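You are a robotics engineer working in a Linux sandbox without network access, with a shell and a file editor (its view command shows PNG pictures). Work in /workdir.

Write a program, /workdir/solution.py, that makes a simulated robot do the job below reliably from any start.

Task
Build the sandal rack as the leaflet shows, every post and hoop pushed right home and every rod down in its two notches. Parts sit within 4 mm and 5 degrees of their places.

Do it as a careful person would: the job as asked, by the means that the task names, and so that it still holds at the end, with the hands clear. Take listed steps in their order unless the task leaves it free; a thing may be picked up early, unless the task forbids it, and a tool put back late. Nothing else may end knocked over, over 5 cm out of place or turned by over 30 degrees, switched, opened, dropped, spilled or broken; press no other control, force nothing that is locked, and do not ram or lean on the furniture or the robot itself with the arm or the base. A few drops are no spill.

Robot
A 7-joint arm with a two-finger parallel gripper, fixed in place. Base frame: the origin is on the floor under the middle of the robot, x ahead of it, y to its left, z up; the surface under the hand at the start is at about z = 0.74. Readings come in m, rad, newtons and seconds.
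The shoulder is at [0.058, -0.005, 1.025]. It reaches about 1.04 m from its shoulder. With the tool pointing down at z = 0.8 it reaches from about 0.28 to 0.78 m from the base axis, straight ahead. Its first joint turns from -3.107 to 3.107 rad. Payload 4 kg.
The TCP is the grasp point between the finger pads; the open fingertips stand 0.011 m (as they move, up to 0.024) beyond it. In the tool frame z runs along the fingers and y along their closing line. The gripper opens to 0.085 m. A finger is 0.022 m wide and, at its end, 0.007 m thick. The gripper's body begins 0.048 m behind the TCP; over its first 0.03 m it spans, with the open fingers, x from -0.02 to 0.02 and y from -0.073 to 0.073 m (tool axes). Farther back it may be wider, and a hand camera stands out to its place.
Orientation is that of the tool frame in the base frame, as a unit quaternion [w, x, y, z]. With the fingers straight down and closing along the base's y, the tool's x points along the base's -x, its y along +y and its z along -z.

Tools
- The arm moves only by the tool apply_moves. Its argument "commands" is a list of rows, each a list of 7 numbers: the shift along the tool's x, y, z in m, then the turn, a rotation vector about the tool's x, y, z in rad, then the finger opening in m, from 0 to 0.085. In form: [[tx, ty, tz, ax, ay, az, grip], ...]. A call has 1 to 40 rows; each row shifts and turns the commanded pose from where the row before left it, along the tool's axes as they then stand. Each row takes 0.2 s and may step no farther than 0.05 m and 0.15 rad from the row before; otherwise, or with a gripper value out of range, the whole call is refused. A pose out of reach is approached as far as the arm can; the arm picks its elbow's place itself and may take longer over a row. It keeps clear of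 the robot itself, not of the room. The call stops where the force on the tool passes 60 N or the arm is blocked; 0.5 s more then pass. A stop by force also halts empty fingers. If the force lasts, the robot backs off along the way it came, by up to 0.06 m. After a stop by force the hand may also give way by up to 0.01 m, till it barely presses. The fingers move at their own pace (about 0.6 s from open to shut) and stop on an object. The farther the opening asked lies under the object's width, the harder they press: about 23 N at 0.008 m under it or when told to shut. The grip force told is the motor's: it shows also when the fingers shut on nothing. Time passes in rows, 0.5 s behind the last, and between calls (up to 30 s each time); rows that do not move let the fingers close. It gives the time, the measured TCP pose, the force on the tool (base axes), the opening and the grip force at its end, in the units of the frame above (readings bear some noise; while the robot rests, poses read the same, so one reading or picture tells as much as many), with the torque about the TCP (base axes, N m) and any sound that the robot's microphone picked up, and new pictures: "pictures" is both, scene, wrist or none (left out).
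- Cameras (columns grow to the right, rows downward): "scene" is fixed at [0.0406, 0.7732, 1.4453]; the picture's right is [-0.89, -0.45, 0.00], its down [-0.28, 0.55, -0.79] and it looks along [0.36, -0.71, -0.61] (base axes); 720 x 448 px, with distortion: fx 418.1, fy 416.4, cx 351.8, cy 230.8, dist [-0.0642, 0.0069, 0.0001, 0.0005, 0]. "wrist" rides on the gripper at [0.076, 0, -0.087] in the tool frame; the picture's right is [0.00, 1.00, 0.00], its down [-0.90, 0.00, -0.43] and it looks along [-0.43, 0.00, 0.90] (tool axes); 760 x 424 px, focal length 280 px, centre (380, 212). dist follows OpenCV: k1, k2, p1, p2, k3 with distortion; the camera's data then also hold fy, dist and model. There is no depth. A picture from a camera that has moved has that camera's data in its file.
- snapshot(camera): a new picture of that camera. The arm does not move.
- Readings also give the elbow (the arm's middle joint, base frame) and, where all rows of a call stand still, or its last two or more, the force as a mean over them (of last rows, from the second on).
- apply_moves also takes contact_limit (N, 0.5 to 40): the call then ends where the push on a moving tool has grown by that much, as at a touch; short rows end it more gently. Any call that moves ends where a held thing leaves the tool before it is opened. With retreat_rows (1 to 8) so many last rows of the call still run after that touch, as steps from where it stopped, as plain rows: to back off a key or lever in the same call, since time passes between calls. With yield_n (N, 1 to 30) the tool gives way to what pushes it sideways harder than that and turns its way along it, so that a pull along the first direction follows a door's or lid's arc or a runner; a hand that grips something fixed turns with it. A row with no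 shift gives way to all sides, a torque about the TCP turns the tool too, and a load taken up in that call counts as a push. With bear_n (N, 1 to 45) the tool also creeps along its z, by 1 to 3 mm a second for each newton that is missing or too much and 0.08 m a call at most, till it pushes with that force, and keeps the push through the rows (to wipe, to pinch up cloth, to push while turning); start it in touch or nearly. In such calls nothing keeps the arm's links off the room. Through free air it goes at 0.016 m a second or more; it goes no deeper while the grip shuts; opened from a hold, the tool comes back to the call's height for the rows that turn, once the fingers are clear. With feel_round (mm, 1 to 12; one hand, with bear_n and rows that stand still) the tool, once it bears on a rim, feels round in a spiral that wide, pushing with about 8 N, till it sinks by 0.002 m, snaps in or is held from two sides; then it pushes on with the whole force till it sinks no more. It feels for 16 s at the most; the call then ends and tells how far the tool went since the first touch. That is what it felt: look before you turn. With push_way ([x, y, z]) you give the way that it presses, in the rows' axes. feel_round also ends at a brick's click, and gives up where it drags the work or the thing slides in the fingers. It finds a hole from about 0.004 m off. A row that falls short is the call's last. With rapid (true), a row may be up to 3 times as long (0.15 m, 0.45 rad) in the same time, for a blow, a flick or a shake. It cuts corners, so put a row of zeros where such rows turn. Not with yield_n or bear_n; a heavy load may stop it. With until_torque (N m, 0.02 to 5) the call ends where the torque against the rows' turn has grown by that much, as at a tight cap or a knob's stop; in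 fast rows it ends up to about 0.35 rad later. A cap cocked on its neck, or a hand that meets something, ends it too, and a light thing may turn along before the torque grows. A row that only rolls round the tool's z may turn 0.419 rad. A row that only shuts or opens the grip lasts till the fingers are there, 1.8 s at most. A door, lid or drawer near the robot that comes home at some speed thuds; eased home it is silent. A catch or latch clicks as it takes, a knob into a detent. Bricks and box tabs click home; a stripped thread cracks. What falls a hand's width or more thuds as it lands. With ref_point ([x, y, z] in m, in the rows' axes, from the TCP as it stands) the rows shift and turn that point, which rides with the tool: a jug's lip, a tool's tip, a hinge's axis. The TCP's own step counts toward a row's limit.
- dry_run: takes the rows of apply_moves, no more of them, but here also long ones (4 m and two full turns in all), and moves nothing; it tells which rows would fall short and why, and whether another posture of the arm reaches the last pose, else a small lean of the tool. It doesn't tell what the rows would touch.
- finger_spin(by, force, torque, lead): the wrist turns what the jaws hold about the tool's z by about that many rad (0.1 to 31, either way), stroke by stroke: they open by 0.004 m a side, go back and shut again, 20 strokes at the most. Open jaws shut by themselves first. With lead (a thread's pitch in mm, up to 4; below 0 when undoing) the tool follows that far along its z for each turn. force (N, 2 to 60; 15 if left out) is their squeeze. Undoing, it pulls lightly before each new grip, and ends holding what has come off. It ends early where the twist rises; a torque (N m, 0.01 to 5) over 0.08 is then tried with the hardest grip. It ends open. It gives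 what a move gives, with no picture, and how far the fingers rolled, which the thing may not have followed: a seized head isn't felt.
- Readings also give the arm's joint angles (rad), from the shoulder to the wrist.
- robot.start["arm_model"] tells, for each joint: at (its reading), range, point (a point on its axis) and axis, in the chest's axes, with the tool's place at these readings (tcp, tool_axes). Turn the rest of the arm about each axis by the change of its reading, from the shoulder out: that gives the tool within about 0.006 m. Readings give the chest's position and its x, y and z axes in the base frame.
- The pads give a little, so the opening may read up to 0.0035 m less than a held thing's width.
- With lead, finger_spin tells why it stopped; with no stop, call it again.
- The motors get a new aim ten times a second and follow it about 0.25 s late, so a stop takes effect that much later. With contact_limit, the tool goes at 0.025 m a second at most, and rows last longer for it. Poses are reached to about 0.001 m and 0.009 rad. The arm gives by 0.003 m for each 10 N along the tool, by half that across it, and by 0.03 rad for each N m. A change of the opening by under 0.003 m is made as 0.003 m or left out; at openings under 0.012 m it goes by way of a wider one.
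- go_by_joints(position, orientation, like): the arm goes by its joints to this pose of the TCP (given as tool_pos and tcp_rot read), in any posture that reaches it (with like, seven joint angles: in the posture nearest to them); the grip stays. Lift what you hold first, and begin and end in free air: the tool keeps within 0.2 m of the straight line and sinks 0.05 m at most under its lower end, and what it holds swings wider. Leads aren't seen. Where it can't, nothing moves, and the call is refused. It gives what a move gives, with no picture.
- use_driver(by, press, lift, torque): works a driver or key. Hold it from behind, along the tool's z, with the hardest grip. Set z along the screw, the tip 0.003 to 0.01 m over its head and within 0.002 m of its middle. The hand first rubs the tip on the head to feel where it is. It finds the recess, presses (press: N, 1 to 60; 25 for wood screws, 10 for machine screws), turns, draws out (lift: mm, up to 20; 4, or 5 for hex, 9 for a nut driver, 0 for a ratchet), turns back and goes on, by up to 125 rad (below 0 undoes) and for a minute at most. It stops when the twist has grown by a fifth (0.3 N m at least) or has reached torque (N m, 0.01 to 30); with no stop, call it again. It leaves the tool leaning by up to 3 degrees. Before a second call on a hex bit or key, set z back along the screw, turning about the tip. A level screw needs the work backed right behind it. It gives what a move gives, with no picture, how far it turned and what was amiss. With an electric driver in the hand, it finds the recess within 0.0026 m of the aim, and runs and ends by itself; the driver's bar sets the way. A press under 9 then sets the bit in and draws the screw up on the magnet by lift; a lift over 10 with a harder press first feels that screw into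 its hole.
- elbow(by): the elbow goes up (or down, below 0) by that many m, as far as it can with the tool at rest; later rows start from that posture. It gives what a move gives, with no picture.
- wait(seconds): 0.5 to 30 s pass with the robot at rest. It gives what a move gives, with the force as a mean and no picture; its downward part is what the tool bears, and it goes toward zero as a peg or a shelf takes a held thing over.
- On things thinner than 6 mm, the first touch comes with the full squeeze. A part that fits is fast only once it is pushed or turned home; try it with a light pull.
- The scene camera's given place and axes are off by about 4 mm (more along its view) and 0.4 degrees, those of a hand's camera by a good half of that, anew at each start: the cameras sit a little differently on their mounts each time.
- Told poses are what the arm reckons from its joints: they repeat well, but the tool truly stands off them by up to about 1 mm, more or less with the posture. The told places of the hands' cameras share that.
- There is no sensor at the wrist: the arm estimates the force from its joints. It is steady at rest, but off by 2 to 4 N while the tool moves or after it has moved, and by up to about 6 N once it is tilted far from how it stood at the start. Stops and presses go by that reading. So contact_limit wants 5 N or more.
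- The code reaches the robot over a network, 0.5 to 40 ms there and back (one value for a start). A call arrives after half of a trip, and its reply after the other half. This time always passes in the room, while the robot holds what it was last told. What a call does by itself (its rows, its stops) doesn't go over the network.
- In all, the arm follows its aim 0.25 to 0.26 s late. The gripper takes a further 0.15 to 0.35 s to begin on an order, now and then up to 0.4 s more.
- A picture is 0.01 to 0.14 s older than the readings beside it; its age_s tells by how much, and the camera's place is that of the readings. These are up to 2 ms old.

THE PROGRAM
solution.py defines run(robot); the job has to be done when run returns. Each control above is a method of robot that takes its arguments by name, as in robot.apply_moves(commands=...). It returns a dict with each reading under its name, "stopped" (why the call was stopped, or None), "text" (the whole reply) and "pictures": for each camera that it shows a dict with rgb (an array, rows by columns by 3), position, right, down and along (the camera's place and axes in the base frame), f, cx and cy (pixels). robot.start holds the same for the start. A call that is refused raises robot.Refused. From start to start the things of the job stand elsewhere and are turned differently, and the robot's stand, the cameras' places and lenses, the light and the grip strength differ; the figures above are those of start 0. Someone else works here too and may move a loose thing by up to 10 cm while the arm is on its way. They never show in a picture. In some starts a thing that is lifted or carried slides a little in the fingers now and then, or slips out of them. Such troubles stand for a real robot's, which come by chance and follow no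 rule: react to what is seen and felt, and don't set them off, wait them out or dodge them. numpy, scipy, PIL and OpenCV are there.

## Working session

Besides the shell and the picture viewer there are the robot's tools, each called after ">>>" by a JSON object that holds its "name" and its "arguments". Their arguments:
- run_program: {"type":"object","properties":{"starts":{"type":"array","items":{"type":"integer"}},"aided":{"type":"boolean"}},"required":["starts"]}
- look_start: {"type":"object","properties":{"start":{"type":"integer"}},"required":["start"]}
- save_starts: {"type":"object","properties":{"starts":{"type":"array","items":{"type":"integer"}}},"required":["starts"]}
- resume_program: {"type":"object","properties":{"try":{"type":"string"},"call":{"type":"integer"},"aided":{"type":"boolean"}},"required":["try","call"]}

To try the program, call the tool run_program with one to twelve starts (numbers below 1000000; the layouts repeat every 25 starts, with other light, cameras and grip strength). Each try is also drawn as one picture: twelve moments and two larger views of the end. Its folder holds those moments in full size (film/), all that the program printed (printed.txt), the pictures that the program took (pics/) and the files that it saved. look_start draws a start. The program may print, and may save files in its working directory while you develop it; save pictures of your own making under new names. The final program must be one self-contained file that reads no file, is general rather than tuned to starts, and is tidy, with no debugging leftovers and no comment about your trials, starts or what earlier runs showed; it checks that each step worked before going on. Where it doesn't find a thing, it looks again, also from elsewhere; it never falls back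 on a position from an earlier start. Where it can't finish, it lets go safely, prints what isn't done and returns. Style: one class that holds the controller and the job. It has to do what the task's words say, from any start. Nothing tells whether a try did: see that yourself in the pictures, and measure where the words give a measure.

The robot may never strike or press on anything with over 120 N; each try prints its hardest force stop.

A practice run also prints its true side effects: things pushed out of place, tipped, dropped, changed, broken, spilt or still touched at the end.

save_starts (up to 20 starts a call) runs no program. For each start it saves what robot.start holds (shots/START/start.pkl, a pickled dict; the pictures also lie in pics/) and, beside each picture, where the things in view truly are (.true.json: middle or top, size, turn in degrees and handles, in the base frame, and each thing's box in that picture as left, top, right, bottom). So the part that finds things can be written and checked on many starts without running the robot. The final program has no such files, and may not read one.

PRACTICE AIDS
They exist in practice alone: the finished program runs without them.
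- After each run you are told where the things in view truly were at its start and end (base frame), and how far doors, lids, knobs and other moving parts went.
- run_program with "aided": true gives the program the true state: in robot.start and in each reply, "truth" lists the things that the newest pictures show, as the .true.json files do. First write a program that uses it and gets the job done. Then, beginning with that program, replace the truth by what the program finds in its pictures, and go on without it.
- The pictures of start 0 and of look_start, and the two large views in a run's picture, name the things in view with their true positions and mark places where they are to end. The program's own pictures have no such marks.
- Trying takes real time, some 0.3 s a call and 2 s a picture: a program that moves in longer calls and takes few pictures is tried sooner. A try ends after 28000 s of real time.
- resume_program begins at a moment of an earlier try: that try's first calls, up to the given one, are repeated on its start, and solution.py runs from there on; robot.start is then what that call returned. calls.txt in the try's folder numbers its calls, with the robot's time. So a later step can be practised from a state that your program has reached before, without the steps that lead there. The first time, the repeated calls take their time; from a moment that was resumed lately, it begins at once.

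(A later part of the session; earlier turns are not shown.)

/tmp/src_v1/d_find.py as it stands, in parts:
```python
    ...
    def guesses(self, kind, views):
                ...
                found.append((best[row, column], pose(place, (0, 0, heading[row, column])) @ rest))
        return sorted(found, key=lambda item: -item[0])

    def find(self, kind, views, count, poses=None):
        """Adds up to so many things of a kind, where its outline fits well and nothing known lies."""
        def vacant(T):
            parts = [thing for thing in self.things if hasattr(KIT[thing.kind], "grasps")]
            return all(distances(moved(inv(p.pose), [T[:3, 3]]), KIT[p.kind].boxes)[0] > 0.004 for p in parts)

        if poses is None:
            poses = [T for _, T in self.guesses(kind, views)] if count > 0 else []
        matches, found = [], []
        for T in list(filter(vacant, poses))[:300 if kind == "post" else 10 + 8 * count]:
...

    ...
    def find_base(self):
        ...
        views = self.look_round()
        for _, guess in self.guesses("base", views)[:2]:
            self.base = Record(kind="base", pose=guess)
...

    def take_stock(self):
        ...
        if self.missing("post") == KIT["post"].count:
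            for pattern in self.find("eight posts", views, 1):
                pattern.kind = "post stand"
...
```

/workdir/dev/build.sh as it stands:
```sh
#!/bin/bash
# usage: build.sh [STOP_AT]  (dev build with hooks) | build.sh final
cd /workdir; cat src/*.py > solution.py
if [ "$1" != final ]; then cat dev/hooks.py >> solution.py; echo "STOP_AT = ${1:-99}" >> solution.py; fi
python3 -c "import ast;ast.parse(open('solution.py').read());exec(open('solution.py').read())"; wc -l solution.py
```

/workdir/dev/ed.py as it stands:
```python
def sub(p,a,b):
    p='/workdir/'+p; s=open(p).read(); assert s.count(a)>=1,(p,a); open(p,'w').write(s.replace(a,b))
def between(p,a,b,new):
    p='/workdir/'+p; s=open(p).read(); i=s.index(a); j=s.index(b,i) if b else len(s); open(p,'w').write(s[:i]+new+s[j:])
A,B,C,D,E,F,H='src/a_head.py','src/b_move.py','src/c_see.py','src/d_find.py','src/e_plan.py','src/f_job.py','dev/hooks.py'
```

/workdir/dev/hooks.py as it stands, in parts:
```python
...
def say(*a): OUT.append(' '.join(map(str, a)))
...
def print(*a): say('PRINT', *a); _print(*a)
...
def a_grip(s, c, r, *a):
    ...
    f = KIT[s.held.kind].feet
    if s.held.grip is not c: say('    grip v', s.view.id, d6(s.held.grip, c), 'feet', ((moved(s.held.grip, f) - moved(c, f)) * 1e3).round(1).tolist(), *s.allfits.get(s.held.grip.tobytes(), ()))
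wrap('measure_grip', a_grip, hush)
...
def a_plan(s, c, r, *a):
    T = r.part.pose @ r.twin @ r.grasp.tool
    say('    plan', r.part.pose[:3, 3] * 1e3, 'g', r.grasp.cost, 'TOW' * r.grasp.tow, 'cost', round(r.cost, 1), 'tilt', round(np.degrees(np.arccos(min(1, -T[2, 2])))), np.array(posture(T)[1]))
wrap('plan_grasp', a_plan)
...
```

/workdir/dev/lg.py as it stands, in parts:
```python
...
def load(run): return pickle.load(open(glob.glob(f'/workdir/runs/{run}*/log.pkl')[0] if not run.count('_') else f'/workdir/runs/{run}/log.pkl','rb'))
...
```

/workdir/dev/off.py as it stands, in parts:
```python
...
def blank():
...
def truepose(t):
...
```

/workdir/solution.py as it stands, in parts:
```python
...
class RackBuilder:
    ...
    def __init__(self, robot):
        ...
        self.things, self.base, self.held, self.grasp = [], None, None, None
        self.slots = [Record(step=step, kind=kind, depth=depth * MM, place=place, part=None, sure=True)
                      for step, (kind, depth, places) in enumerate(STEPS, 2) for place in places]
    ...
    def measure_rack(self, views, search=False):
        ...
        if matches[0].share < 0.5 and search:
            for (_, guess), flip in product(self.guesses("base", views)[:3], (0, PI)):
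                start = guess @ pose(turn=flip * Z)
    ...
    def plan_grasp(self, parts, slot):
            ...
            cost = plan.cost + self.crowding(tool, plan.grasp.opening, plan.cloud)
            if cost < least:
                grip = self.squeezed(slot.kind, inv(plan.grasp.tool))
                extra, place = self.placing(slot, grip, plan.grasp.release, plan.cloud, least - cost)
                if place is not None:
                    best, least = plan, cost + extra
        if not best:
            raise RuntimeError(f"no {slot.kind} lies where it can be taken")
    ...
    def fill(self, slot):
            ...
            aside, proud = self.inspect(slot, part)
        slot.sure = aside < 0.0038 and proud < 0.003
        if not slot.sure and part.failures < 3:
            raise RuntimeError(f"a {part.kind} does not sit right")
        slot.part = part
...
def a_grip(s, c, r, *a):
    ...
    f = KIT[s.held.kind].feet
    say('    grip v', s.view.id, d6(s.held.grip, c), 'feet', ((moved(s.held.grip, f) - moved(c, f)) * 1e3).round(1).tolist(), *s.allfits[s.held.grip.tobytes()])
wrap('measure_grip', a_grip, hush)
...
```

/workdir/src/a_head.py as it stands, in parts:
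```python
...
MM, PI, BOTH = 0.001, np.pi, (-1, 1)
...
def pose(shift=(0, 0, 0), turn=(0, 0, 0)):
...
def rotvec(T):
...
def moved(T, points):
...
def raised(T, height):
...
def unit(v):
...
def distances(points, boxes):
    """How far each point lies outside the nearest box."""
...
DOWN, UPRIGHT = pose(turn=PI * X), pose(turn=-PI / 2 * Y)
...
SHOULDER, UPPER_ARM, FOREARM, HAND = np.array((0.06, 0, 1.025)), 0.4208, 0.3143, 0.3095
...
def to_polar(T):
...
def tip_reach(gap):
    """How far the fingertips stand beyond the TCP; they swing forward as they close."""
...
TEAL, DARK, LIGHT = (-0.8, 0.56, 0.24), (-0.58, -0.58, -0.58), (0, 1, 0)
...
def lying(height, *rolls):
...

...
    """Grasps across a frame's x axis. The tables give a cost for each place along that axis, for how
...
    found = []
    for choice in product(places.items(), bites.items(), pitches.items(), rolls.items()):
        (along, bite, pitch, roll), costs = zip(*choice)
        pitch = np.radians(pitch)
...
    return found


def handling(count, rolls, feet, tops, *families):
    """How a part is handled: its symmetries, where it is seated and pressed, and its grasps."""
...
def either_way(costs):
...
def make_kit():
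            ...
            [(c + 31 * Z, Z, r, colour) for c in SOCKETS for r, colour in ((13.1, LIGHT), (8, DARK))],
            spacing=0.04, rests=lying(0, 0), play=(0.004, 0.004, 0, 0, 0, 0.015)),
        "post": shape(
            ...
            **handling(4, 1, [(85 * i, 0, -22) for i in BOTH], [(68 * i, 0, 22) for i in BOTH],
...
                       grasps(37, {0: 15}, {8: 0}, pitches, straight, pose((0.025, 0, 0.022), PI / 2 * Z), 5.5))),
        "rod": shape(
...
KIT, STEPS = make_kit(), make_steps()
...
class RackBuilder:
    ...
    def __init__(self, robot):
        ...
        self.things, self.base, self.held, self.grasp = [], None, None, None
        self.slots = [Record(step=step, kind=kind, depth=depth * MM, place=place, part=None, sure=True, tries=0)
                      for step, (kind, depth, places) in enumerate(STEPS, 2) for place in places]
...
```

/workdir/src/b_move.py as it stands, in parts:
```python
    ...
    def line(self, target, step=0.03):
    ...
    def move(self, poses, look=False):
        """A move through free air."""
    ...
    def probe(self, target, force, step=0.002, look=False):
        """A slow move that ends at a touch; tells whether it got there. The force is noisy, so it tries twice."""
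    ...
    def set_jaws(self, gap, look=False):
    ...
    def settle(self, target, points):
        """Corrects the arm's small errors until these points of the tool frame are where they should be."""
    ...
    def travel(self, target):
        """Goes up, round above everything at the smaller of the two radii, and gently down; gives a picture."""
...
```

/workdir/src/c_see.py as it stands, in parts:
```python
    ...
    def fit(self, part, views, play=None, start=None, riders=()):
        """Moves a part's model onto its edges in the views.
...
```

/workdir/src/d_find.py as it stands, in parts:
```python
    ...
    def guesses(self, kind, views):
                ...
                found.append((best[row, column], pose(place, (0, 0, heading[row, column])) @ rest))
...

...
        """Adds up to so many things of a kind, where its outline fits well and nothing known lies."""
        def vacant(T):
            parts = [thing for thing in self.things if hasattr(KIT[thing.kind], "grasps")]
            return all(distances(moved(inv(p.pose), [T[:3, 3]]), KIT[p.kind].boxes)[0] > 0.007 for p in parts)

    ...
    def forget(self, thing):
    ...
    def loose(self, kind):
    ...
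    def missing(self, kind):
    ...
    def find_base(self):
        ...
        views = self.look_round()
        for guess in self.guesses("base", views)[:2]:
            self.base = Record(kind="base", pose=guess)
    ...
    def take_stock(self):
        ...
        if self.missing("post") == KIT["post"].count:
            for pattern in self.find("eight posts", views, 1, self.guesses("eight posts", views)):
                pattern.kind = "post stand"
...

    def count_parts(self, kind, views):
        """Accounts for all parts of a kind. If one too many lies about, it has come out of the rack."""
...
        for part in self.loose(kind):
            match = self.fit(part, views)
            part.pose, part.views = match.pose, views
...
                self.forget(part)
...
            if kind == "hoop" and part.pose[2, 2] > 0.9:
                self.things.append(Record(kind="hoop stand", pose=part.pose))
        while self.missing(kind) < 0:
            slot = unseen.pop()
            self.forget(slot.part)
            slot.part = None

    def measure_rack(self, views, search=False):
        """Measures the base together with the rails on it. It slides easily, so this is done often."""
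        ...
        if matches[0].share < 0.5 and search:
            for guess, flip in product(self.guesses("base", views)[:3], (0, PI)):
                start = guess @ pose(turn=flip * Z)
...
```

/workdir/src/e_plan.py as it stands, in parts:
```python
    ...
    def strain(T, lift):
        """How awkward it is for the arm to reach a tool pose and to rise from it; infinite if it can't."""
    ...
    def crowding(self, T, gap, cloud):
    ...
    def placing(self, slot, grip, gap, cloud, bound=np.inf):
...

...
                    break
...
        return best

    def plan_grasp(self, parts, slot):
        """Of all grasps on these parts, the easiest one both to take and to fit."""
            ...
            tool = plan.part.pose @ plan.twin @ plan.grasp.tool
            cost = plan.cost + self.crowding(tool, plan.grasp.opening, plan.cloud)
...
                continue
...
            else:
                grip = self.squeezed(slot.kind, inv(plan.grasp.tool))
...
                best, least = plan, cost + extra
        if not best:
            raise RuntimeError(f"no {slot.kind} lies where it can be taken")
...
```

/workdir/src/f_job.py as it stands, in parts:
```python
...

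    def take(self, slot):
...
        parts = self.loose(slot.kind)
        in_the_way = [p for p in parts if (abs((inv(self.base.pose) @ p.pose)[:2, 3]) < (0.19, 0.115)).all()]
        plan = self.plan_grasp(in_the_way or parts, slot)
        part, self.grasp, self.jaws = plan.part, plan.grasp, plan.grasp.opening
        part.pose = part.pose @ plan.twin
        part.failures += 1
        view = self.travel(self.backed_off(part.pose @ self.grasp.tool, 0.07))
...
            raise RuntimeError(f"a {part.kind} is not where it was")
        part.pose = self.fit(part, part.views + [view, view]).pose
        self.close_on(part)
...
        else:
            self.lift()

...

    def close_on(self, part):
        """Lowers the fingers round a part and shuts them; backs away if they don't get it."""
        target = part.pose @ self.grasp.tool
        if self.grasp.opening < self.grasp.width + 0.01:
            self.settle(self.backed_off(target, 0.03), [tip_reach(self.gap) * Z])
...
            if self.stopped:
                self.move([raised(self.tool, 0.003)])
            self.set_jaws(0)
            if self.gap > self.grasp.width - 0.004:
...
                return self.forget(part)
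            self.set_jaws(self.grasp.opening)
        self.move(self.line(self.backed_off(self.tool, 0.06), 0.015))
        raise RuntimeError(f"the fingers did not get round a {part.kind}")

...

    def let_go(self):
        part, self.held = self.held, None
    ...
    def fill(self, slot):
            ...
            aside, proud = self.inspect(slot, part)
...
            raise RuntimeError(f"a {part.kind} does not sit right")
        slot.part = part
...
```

```bash
cd /workdir/dev && cat > /tmp/e1.py <<'E'
from ed import *
# grasps: roll about the axis first; towing family
between(A,'def grasps(','def handling(','''def grasps(width, places, bites, pitches, rolls, frame=pose(), slack=20, tow=False):
    """Grasps across a frame's x axis. The tables give a cost for each place along that axis, for how
    far the fingertips go past it, and for the hand's pitch along it and its roll round it.
    A towing grasp is only good for drawing a part nearer."""
    found = []
    for choice in product(places.items(), bites.items(), pitches.items(), rolls.items()):
        (along, bite, pitch, roll), costs = zip(*choice)
        pitch = np.radians(pitch)
        tips = pose(MM * (along * X + np.sign(np.cos(pitch)) * (11 * abs(np.sin(pitch)) - bite) * Z), pitch * Y)
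        tool = frame @ pose(turn=np.radians(roll) * X) @ tips @ DOWN @ pose(-tip_reach(width * MM) * Z)
        found.append(Record(tool=tool, cost=sum(costs), width=width * MM, opening=(width + slack) * MM, tow=tow))
    return found


''')
sub(A,'''                       grasps(26, either_way({0: 0, 25: 2, 40: 4}), {5: 0, -3: 1, -10: 3}, pitches,
                              either_way({0: 0, 12: 4, 24: 6})),
                       grasps(37, {0: 9},''','''                       grasps(26, either_way({0: 0, 25: 2, 40: 4}), {5: 0, -3: 1, -10: 3}, pitches, straight),
                       grasps(26, either_way({25: 5, 50: 7}), {10: 0, 5: 1}, pitches,
                              either_way({0: 0, 15: 0.5, 30: 1, 45: 1.5}), pose(0.009 * Z), 28, tow=True),
                       grasps(37, {0: 15},''')
for p in (E,F): sub(p,'grasp.release','grasp.opening')
sub(A,'spacing=0.04, rests=lying(0, 0), play=(0.004, 0.004, 0, 0, 0, 0.015)','spacing=0.04, rests=lying(0, 0), play=(0.004, 0.004, 0, 0, 0, 0.015)')
sub(E,'''    def plan_grasp(''','''    def towing(self, part, tool, gap, cloud):
        """The best way to draw a far part over the table toward the robot: cost, and the shift."""
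        inward = (SHOULDER - part.pose[:3, 3]) * (1, 1, 0)
        best = (np.inf, None)
        for turn in (0, -0.6, 0.6):
            for way in np.arange(0.02, norm(inward) - 0.7, 0.02):
                shift = pose(way * moved(pose(turn=turn * Z), unit(inward)))
                room = distances(moved(inv(shift @ part.pose), cloud), KIT[part.kind].boxes).min()
                if room < 0.02 or np.isinf(self.strain(shift @ tool, 0.14) + self.crowding(shift @ tool, gap, cloud)):
                    break
                cost = 40 * max(norm(inward - shift[:3, 3]) - 0.74, 0)
                if way > 0.05 and cost <= best[0] - abs(turn):
                    best = (cost, shift)
        return best

    def plan_grasp(''')
sub(E,'''            if cost < least:
                grip = self.squeezed(slot.kind, inv(plan.grasp.tool))
                extra, place = self.placing(slot, grip, plan.grasp.opening, plan.cloud, least - cost)
                if place is not None:
                    best, least = plan, cost + extra
''','''            if cost >= least:
                continue
            if plan.grasp.tow:
                extra, plan.goal = self.towing(plan.part, tool, plan.grasp.opening, plan.cloud)
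            else:
                grip = self.squeezed(slot.kind, inv(plan.grasp.tool))
                extra, plan.goal = self.placing(slot, grip, plan.grasp.opening, plan.cloud, least - cost)
            if plan.goal is not None and cost + extra < least:
                best, least = plan, cost + extra
''')
between(F,'    def take(','    def let_go(','''    def take(self, slot):
        """Picks up a part for the slot, or draws one nearer that lies too far out."""
        parts = self.loose(slot.kind)
        in_the_way = [p for p in parts if (abs((inv(self.base.pose) @ p.pose)[:2, 3]) < (0.19, 0.115)).all()]
        plan = self.plan_grasp(in_the_way or parts, slot)
        part, self.grasp, self.jaws = plan.part, plan.grasp, plan.grasp.opening
        part.pose = part.pose @ plan.twin
        part.failures += 1
        view = self.travel(self.backed_off(part.pose @ self.grasp.tool, 0.07))
        if not self.still_there(part):
            raise RuntimeError(f"a {part.kind} is not where it was")
        part.pose = self.fit(part, part.views + [view, view]).pose
        self.close_on(part)
        if self.grasp.tow:
            self.tow(plan.goal)
        else:
            self.lift()

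    def still_there(self, part):
        """Whether the last picture shows a part where it was seen before."""
        seen = self.fit(part, [self.view], tuple(np.array(KIT[part.kind].play) / 3))
        return seen.share > 0.55 - 0.1 * min(part.failures, 3) and norm((seen.pose - part.pose)[:2, 3]) < 0.005

    def close_on(self, part):
        """Lowers the fingers round a part and shuts them; backs away if they don't get it."""
        target = part.pose @ self.grasp.tool
        if self.grasp.opening < self.grasp.width + 0.01:
            self.settle(self.backed_off(target, 0.03), [tip_reach(self.gap) * Z])
        if self.probe(target, 8, 0.005, look=True) and self.still_there(part):
            if self.stopped:
                self.move([raised(self.tool, 0.003)])
            self.set_jaws(0)
            if self.gap > self.grasp.width - 0.004:
                part.grip, self.held = inv(self.tool) @ part.pose, part
                return self.forget(part)
            self.set_jaws(self.grasp.opening)
        self.move(self.line(self.backed_off(self.tool, 0.06), 0.015))
        raise RuntimeError(f"the fingers did not get round a {part.kind}")

    def tow(self, shift):
        """Draws the held part along just above the table and leaves it there."""
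        goal = shift @ self.tool
        self.move([raised(self.tool, 0.004)])
        self.probe(raised(goal, 0.004), 10, 0.005)
        self.probe(raised(self.tool, -0.004), 6)
        part = self.let_go()
        part.views = [self.view]
        part.pose = self.fit(part, part.views, (0.004, 0.004, 0.0005, 0, 0, 0.04)).pose

    def lift(self):
        """Lifts the held part a little, and puts it down again if it doesn't sit well in the fingers."""
        part = self.held
        part.grip = self.squeezed(part.kind, part.grip)
        self.probe(raised(self.tool, 0.04), 30, 0.005, look=True)
        self.measure_grip()
        match = self.fit(part, [self.view], (0, 0.001, 0, 0.007, 0, 0))
        if abs(self.gap - self.grasp.width) > 0.004 or match.share < 0.5 - 0.1 * part.failures:
            self.probe(raised(self.tool, -0.04), 8, 0.005)
            self.let_go()
            raise RuntimeError(f"a {part.kind} sat askew in the fingers")
        part.grip = match.pose

    def measure_grip(self):
        """Finds a held rail or hoop in the last picture: it may have slid or swung between the pads.

        Chrome parts mirror too much of what is round them for this; their slide is found by touch.
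        """
        part, feet = self.held, KIT[self.held.kind].feet
        if KIT[part.kind].solids[0][1] != TEAL:
            return

        def shifted(match):
            return norm(moved(match.pose, feet) - moved(part.grip, feet), axis=1).max() > 0.003

        matches = [self.fit(part, [self.view], (0.0003, 0.0003, 0.0005, 0.003, 0.004, 0.002))]
        for slide, swung in product((-0.008, 0, 0.008, 0.016, 0.024), (-0.2, 0, 0.2)):
            start = pose(-slide * self.tool[2, :3] * (1, 0, 1), swung * Y) @ part.grip
            matches.append(self.fit(part, [self.view], (0.002, 0.0005, 0.003, 0.01, 0.06, 0.004), start))
        best = max(matches, key=lambda match: match.evidence - 25 * shifted(match))
        if best.evidence > 0 and shifted(best):
            part.grip = best.pose

''')
sub(F,'''        slot.sure = aside < 0.0038 and proud < 0.003
        if not slot.sure and part.failures < 3:
''','''        slot.sure = max(aside, proud) < 0.007 if part.kind == "rod" else aside < 0.0038 and proud < 0.003
        slot.tries += 1
        if not slot.sure and slot.tries < 3:
''')
sub(A,'part=None, sure=True)','part=None, sure=True, tries=0)')
sub(D,'KIT[p.kind].boxes)[0] > 0.004','KIT[p.kind].boxes)[0] > 0.007')
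between(D,'    def count_parts(','    def measure_rack(','''    def count_parts(self, kind, views):
        """Accounts for all parts of a kind. If one too many lies about, it has come out of the rack."""
        doubtful = []
        for part in self.loose(kind):
            match = self.fit(part, views)
            part.pose, part.views = match.pose, views
            if match.share < 0.6:
                doubtful.append(part.pose)
                self.forget(part)
        filled = [slot for slot in self.slots if slot.part]
        exposed = [slot for slot in filled if slot.kind == kind and (kind == "rod" or slot.step == filled[-1].step)]
        checks = sorted(((self.fit(slot.part, views).evidence, slot) for slot in exposed), key=lambda item: -item[0])
        unseen = [slot for evidence, slot in checks if evidence < -40]
        count = self.missing(kind) + len(unseen)
        guesses = doubtful + self.guesses(kind, views) if count else []
        for part in self.find(kind, views, count, guesses):
            if kind == "hoop" and part.pose[2, 2] > 0.9:
                self.things.append(Record(kind="hoop stand", pose=part.pose))
        while self.missing(kind) < 0:
            slot = unseen.pop()
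            self.forget(slot.part)
            slot.part = None

''')
sub(D,'''        return sorted(found, key=lambda item: -item[0])

    def find(self, kind, views, count, poses=None):''','''        return [T for _, T in sorted(found, key=lambda item: -item[0])]

    def find(self, kind, views, count, poses):''')
sub(D,'''        if poses is None:
            poses = [T for _, T in self.guesses(kind, views)] if count > 0 else []
''','')
sub(D,'for _, guess in self.guesses("base", views)[:2]','for guess in self.guesses("base", views)[:2]')
sub(D,'for (_, guess), flip in','for guess, flip in')
sub(D,'self.find("eight posts", views, 1)','self.find("eight posts", views, 1, self.guesses("eight posts", views))')
sub(H,"*s.allfits[s.held.grip.tobytes()])","*s.allfits.get(s.held.grip.tobytes(), ()))")
sub(H,"    say('    grip v'","    if s.held.grip is not c: say('    grip v'")
sub(H,"'g', r.grasp.cost,","'g', r.grasp.cost, 'TOW' * r.grasp.tow,")
E
PYTHONPATH=. python3 /tmp/e1.py && cat > t9.py <<'E'
from off import *
rng=np.random.default_rng(int(sys.argv[1]) if len(sys.argv)>1 else 0)
for st in range(25):
    TT={}
    for c in('scene','wrist'):
        for t in json.load(open(f'/workdir/shots/{st}/pics/000_{c}.true.json'))['things']: TT[(t['name'],tuple(t['centre']))]=t
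    b=blank(); b.things=[Record(kind=k,pose=T,failures=0) for k,T in (truepose(t) for t in TT.values() if t['name'] in('rack base','short post','side rail','shelf rod','end hoop'))]
    b.base=[t for t in b.things if t.kind=='base'][0]
    if len(sys.argv)>1:
        r=max((t for t in b.things if t.kind=='rail'),key=lambda t:norm(t.pose[:2,3])); r.pose=pose(0.08*unit(r.pose[:3,3]*(1,1,0)))@r.pose@pose(turn=rng.normal()*.3*Z)
    c=np.mean([t.pose[:3,3] for t in b.things if t.kind=='post'],0); b.things.append(Record(kind='post stand',pose=pose((c[0],c[1],.74),PI/2*Z)))
    out=[];t0=time.time()
    for kind,depth,places in STEPS:
        for place in places:
            slot=Record(kind=kind,depth=depth*MM,place=place)
            parts=[t for t in b.things if t.kind==kind and not hasattr(t,'done')]
            if not parts: parts=[Record(kind=kind,failures=0,pose=pose((0.5,0.55,0.757) if kind=='rod' else (.5,-.45,.762) if kind=='rail' else (0.7,0.42,0.816),PI/2*Z))]; b.things+=parts
            part=parts[0]
            while kind=='rail' or len(sys.argv)==1:
              try: p=b.plan_grasp(parts,slot)
              except RuntimeError as e: out.append(f'FAIL {kind} {parts[0].pose[:2,3]}'); break
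              part=p.part; T=part.pose@p.twin@p.grasp.tool
              if p.grasp.tow: out.append(f'TOW[g{p.grasp.cost:.1f} r{to_polar(part.pose)[0]:.2f} tilt{np.degrees(np.arccos(-T[2,2])):.0f} {norm(p.goal[:3,3]):.2f}]'); part.pose=p.goal@part.pose; continue
              g=b.squeezed(kind,inv(p.grasp.tool)); c2,pl=b.placing(slot,g,p.grasp.opening,p.cloud); P=b.base.pose@pl@inv(g)
              c1=b.crowding(T,p.grasp.opening,p.cloud)
              if p.cost+c1+c2>3.5: out.append(f'{kind}[g{p.grasp.cost:.1f} s{p.cost-p.grasp.cost:.1f} c{c1:.1f} p{c2:.1f} tilt{np.degrees(np.arccos(-T[2,2])):.0f}]')
              break
            part.pose=b.base.pose@place; part.done=1
    print(st,f'{time.time()-t0:.0f}s',*out)
E
(python3 t9.py > /tmp/a.txt & python3 t9.py 1 > /tmp/b.txt; wait; cat /tmp/a.txt /tmp/b.txt)
```

```text
0 6s TOW[g6.0 r0.83 tilt30 0.08] rail[g15.2 s0.7 c0.0 p0.3 tilt12]
1 4s TOW[g6.0 r0.81 tilt30 0.10]
2 3s rail[g2.6 s2.5 c0.0 p1.9 tilt36]
3 3s
4 3s
5 4s TOW[g6.0 r0.81 tilt30 0.10]
6 3s rail[g2.6 s1.5 c0.0 p1.8 tilt36]
7 4s TOW[g6.0 r0.82 tilt30 0.10]
8 6s TOW[g6.0 r0.82 tilt30 0.10] rail[g0.6 s2.5 c0.0 p1.8 tilt36] rail[g2.6 s3.4 c7.0 p2.0 tilt36]
9 6s TOW[g6.0 r0.79 tilt30 0.06] rail[g15.2 s0.3 c0.0 p0.3 tilt12]
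10 4s
11 3s TOW[g6.2 r0.87 tilt32 0.16]
12 3s rail[g2.4 s1.2 c0.0 p1.0 tilt24] rail[g0.8 s3.6 c0.0 p2.3 tilt48]
13 4s TOW[g6.4 r0.90 tilt38 0.18]
14 3s
15 4s TOW[g5.7 r0.78 tilt19 0.06] rail[g2.4 s1.6 c0.0 p0.7 tilt24]
16 5s post[g2.0 s4.1 c0.0 p1.1 tilt54] post[g2.0 s4.1 c0.0 p1.6 tilt54] post[g2.0 s4.1 c0.0 p1.6 tilt54] rail[g0.6 s2.2 c0.0 p1.6 tilt36]
17 3s
18 3s
19 5s post[g2.0 s4.1 c0.0 p1.2 tilt54] post[g2.0 s3.8 c0.0 p1.8 tilt54] rail[g0.6 s2.2 c0.0 p1.8 tilt36] TOW[g6.4 r0.90 tilt38 0.18]
20 4s rail[g0.6 s2.0 c0.0 p1.2 tilt36] rail[g0.6 s2.3 c0.0 p1.9 tilt36] rail[g3.0 s0.1 c2.6 p0.0 tilt0]
21 3s rail[g0.6 s2.0 c0.2 p1.2 tilt36] rail[g4.0 s0.0 c0.8 p0.0 tilt0]
22 3s rail[g0.6 s1.7 c0.0 p1.9 tilt36]
23 5s post[g2.0 s4.1 c1.1 p1.1 tilt54] post[g2.0 s4.1 c1.1 p1.2 tilt54] rail[g0.8 s3.3 c0.0 p2.9 tilt48]
24 4s
0 4s TOW[g6.7 r0.91 tilt46 0.14] TOW[g5.5 r0.77 tilt15 0.06] rail[g15.2 s0.2 c0.0 p0.3 tilt12]
1 1s TOW[g6.9 r0.89 tilt50 0.18] rail[g15.2 s0.1 c0.0 p0.4 tilt12]
2 1s TOW[g6.2 r0.87 tilt32 0.16]
3 1s rail[g0.6 s1.7 c0.0 p1.9 tilt36]
4 1s rail[g0.6 s2.0 c0.0 p1.7 tilt36]
5 1s TOW[g6.5 r0.89 tilt45 0.16] TOW[g5.5 r0.77 tilt15 0.06]
6 1s rail[g2.8 s2.9 c0.0 p4.5 tilt48]
7 7s TOW[g6.5 r0.90 tilt45 0.14] rail[g15.2 s0.7 c0.0 p0.1 tilt12]
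8 16s TOW[g6.7 r0.90 tilt46 0.14] rail[g2.6 s3.9 c7.0 p1.7 tilt36] rail[g15.2 s0.7 c0.0 p0.3 tilt12]
9 3s TOW[g7.0 r0.87 tilt30 0.14] rail[g15.2 s0.2 c0.0 p0.3 tilt12]
10 1s rail[g0.6 s1.3 c0.0 p1.8 tilt36]
11 3s TOW[g6.9 r0.95 tilt50 0.10] TOW[g6.0 r0.85 tilt30 0.12] rail[g0.6 s2.4 c0.5 p1.1 tilt36]
12 2s rail[g0.6 s2.0 c0.0 p1.7 tilt36] TOW[g7.8 r0.98 tilt48 0.24]
13 1s TOW[g8.1 r0.98 tilt55 0.10] TOW[g6.4 r0.90 tilt38 0.18]
14 1s rail[g0.6 s2.3 c0.0 p1.9 tilt36]
15 3s TOW[g6.0 r0.86 tilt30 0.14] rail[g15.2 s0.2 c0.0 p0.4 tilt12]
16 1s TOW[g6.4 r0.91 tilt38 0.20]
17 1s rail[g2.6 s2.0 c0.0 p2.0 tilt36]
18 1s
19 2s rail[g0.6 s2.2 c0.0 p1.8 tilt36] TOW[g8.9 r0.98 tilt50 0.22]
20 1s rail[g0.6 s2.3 c0.0 p1.2 tilt36] rail[g3.0 s0.1 c2.6 p0.0 tilt0] TOW[g6.1 r0.89 tilt39 0.18]
21 1s rail[g4.0 s0.0 c0.8 p0.0 tilt0] rail[g0.8 s3.5 c0.0 p3.7 tilt48]
22 1s rail[g2.6 s1.4 c0.0 p2.0 tilt36]
23 0s FAIL rail [ 0.72 -0.77]
24 1s
```

```bash
cd /workdir/dev && cat > /tmp/e2.py <<'E'
from ed import *
sub(E,'norm(inward) - 0.7, 0.02','norm(inward) - 0.63, 0.02')
sub(E,'cost = 40 * max(norm(inward - shift[:3, 3]) - 0.74, 0)','cost = 50 * max(norm(inward - shift[:3, 3]) - 0.66, 0)')
sub(A,'''grasps(26, either_way({25: 5, 50: 7}), {10: 0, 5: 1}, pitches,
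''','''grasps(26, either_way({25: 5, 60: 7}), {10: 0, 5: 1}, {**pitches, 60: 2, -60: 2},
''')
E
PYTHONPATH=. python3 /tmp/e2.py; (python3 t9.py > /tmp/a.txt & python3 t9.py 1 > /tmp/b.txt; wait; cat /tmp/a.txt /tmp/b.txt | grep "TOW\|FAIL\|g15" | sed 's/post\[[^]]*\]//g')
```

```text
0 5s TOW[g6.2 r0.83 tilt32 0.20]
1 5s TOW[g6.0 r0.81 tilt30 0.12]
5 4s TOW[g6.0 r0.81 tilt30 0.16]
7 5s TOW[g6.0 r0.82 tilt30 0.14]
8 6s TOW[g6.0 r0.82 tilt30 0.18] rail[g2.6 s3.4 c7.0 p2.0 tilt36]
9 9s TOW[g6.0 r0.79 tilt30 0.06] rail[g15.2 s0.3 c0.0 p0.3 tilt12]
11 5s TOW[g6.2 r0.87 tilt32 0.18]
13 7s TOW[g6.4 r0.90 tilt38 0.18]
15 8s TOW[g5.7 r0.78 tilt19 0.06] rail[g2.4 s1.6 c0.0 p0.7 tilt24]
0 4s TOW[g6.7 r0.91 tilt46 0.14] TOW[g5.5 r0.77 tilt15 0.14]
1 2s TOW[g6.7 r0.89 tilt46 0.24]
2 4s TOW[g8.0 r0.87 tilt30 0.24]
5 2s TOW[g6.7 r0.89 tilt46 0.26]
7 2s TOW[g6.5 r0.90 tilt45 0.26]
8 4s TOW[g6.9 r0.90 tilt50 0.26] rail[g2.6 s3.4 c7.0 p2.0 tilt36]
9 1s TOW[g7.0 r0.87 tilt30 0.22]
11 5s TOW[g6.9 r0.95 tilt50 0.10] TOW[g6.4 r0.85 tilt38 0.20]
12 2s rail[g0.6 s2.0 c0.0 p1.7 tilt36] TOW[g7.8 r0.98 tilt48 0.26]
13 2s TOW[g10.3 r0.98 tilt62 0.22] TOW[g6.0 r0.81 tilt30 0.18]
15 2s TOW[g6.0 r0.86 tilt30 0.22]
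16 3s TOW[g6.4 r0.91 tilt38 0.26]
19 2s rail[g0.6 s2.2 c0.0 p1.8 tilt36] TOW[g8.9 r0.98 tilt50 0.24]
23 4s TOW[g8.8 r1.02 tilt55 0.14] TOW[g6.7 r0.90 tilt46 0.26]
```

```bash
cd /workdir/dev && cat > /tmp/e2.py <<'E'
from ed import *
between(E,'    def towing(','    def plan_grasp(','''    def towing(self, part, tool, gap, cloud):
        """The best way to draw a far part over the table toward the robot: cost, and its motion."""
        form, middle = KIT[part.kind], part.pose[:3, 3]
        inward = (SHOULDER - middle) * (1, 1, 0)
        square = [part.pose @ twin @ grasp.tool for twin, grasp in product(form.twins, form.grasps) if grasp.cost < 1]
        best = (np.inf, None)
        for heading, turn_rate in product((0, -0.6, 0.6), (0, -6, 6)):
            for way in np.arange(0.02, norm(inward) - 0.63, 0.02):
                shift = way * moved(pose(turn=heading * Z), unit(inward))
                motion = pose(middle + shift, turn_rate * min(way, 0.12) * Z) @ pose(-middle)
                room = distances(moved(inv(motion @ part.pose), cloud), form.boxes).min()
                if room < 0.02 or np.isinf(self.strain(motion @ tool, 0.14) + self.crowding(motion @ tool, gap, cloud)):
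                    break
                cost = min(12 * norm(inward - shift), *(2 * self.strain(motion @ T, 0.14) for T in square)) + 2 * way
                if way > 0.05 and cost < best[0]:
                    best = (cost, motion)
        return best

''')
sub(F,'''    def tow(self, shift):''','''    def tow(self, motion):''')
sub(F,'goal = shift @ self.tool','goal = motion @ self.tool')
sub('dev/t9.py','{norm(p.goal[:3,3]):.2f}','->{to_polar(p.goal@part.pose)[0]:.2f} {rotvec(p.goal)[2]:.1f}')
E
PYTHONPATH=. python3 /tmp/e2.py; (python3 t9.py > /tmp/a.txt & python3 t9.py 1 > /tmp/b.txt; wait; cat /tmp/a.txt /tmp/b.txt | grep "TOW\|FAIL\|g15" | sed 's/post\[[^]]*\]//g')
```

```text
0 6s TOW[g6.0 r0.83 tilt30 ->0.70 -0.7]
1 6s TOW[g6.0 r0.81 tilt30 ->0.67 -0.7]
5 5s TOW[g6.0 r0.81 tilt30 ->0.65 -0.7]
7 6s TOW[g6.0 r0.82 tilt30 ->0.72 -0.7]
8 7s TOW[g6.0 r0.82 tilt30 ->0.70 -0.7] rail[g2.6 s3.4 c7.0 p2.0 tilt36]
9 5s TOW[g6.0 r0.79 tilt30 ->0.69 0.7]
11 5s TOW[g6.2 r0.87 tilt32 ->0.74 -0.7]
13 4s TOW[g6.4 r0.90 tilt38 ->0.70 -0.7]
15 6s TOW[g5.7 r0.78 tilt19 ->0.67 0.7]
19 6s   rail[g0.6 s2.2 c0.0 p1.8 tilt36] TOW[g6.1 r0.90 tilt39 ->0.64 0.7]
0 4s TOW[g6.5 r0.91 tilt45 ->0.71 0.7]
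1 2s TOW[g6.7 r0.89 tilt46 ->0.65 0.7]
2 2s TOW[g6.2 r0.87 tilt32 ->0.71 -0.7]
5 1s TOW[g6.5 r0.89 tilt45 ->0.65 -0.7]
6 1s TOW[g5.8 r0.98 tilt48 ->0.64 0.7]
7 1s TOW[g6.5 r0.90 tilt45 ->0.72 -0.7]
8 5s TOW[g6.7 r0.90 tilt46 ->0.72 -0.7] rail[g2.6 s3.4 c7.0 p2.0 tilt36]
9 1s TOW[g7.0 r0.87 tilt30 ->0.71 -0.7]
11 4s TOW[g6.7 r0.95 tilt46 ->0.81 -0.7]
12 3s rail[g0.6 s2.0 c0.0 p1.7 tilt36] TOW[g8.6 r0.98 tilt46 ->0.79 -0.7]
13 2s TOW[g8.9 r0.98 tilt50 ->0.81 -0.7]
15 2s TOW[g6.0 r0.86 tilt30 ->0.71 -0.7]
16 2s TOW[g6.4 r0.91 tilt38 ->0.73 -0.7]
19 1s rail[g0.6 s2.2 c0.0 p1.8 tilt36] TOW[g8.6 r0.98 tilt46 ->0.66 0.7]
20 2s rail[g0.6 s2.3 c0.0 p1.2 tilt36] rail[g3.0 s0.1 c2.6 p0.0 tilt0] TOW[g6.4 r0.89 tilt38 ->0.65 -0.7]
23 2s TOW[g8.8 r1.02 tilt55 ->0.90 0.0] TOW[g6.4 r0.90 tilt38 ->0.72 -0.7]
```

```bash
cd /workdir/dev && cat > /tmp/e2.py <<'E'
from ed import *
sub(E,'(0, -6, 6)','(0, -5, 5)')
sub(E,'turn_rate * min(way, 0.12) * Z','turn_rate * way * Z')
E
PYTHONPATH=. python3 /tmp/e2.py; (python3 t9.py > /tmp/a.txt & python3 t9.py 1 > /tmp/b.txt; wait; cat /tmp/a.txt /tmp/b.txt | grep "FAIL\|g15\|TOW.*TOW" | sed 's/post\[[^]]*\]//g'); sed -i "s/print(st,\[round.*/print(st)/" t10.py; timeout 400 python3 t10.py | head -4; ./build.sh
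```

```text
23 2s TOW[g8.8 r1.02 tilt55 ->0.90 0.0] TOW[g6.4 r0.90 tilt38 ->0.72 -1.2]
14
   34 baNone po73/815 po81/159 po77/95 po75/128 po74/83 po68/80 po66/80 po73/84 po60/49 ho86/771 ho83/690 ho86/771 ho83/690 ra92/854 ra91/1029 ra89/962 ra81/352 ro79/325 ro79/250 ro78/259 ro75/166 ro66/130 ro64/87
17
   33 baNone po84/1013 po92/145 po91/137 po87/125 po86/119 po88/88 po86/104 po81/122 po78/126 ho87/853 ho86/824 ho87/853 ho86/824 ra96/974 ra92/943 ra91/1128 ra88/353 ro81/344 ro77/175 ro77/234 ro76/195 ro73/147 ro71/78
1188 solution.py
```

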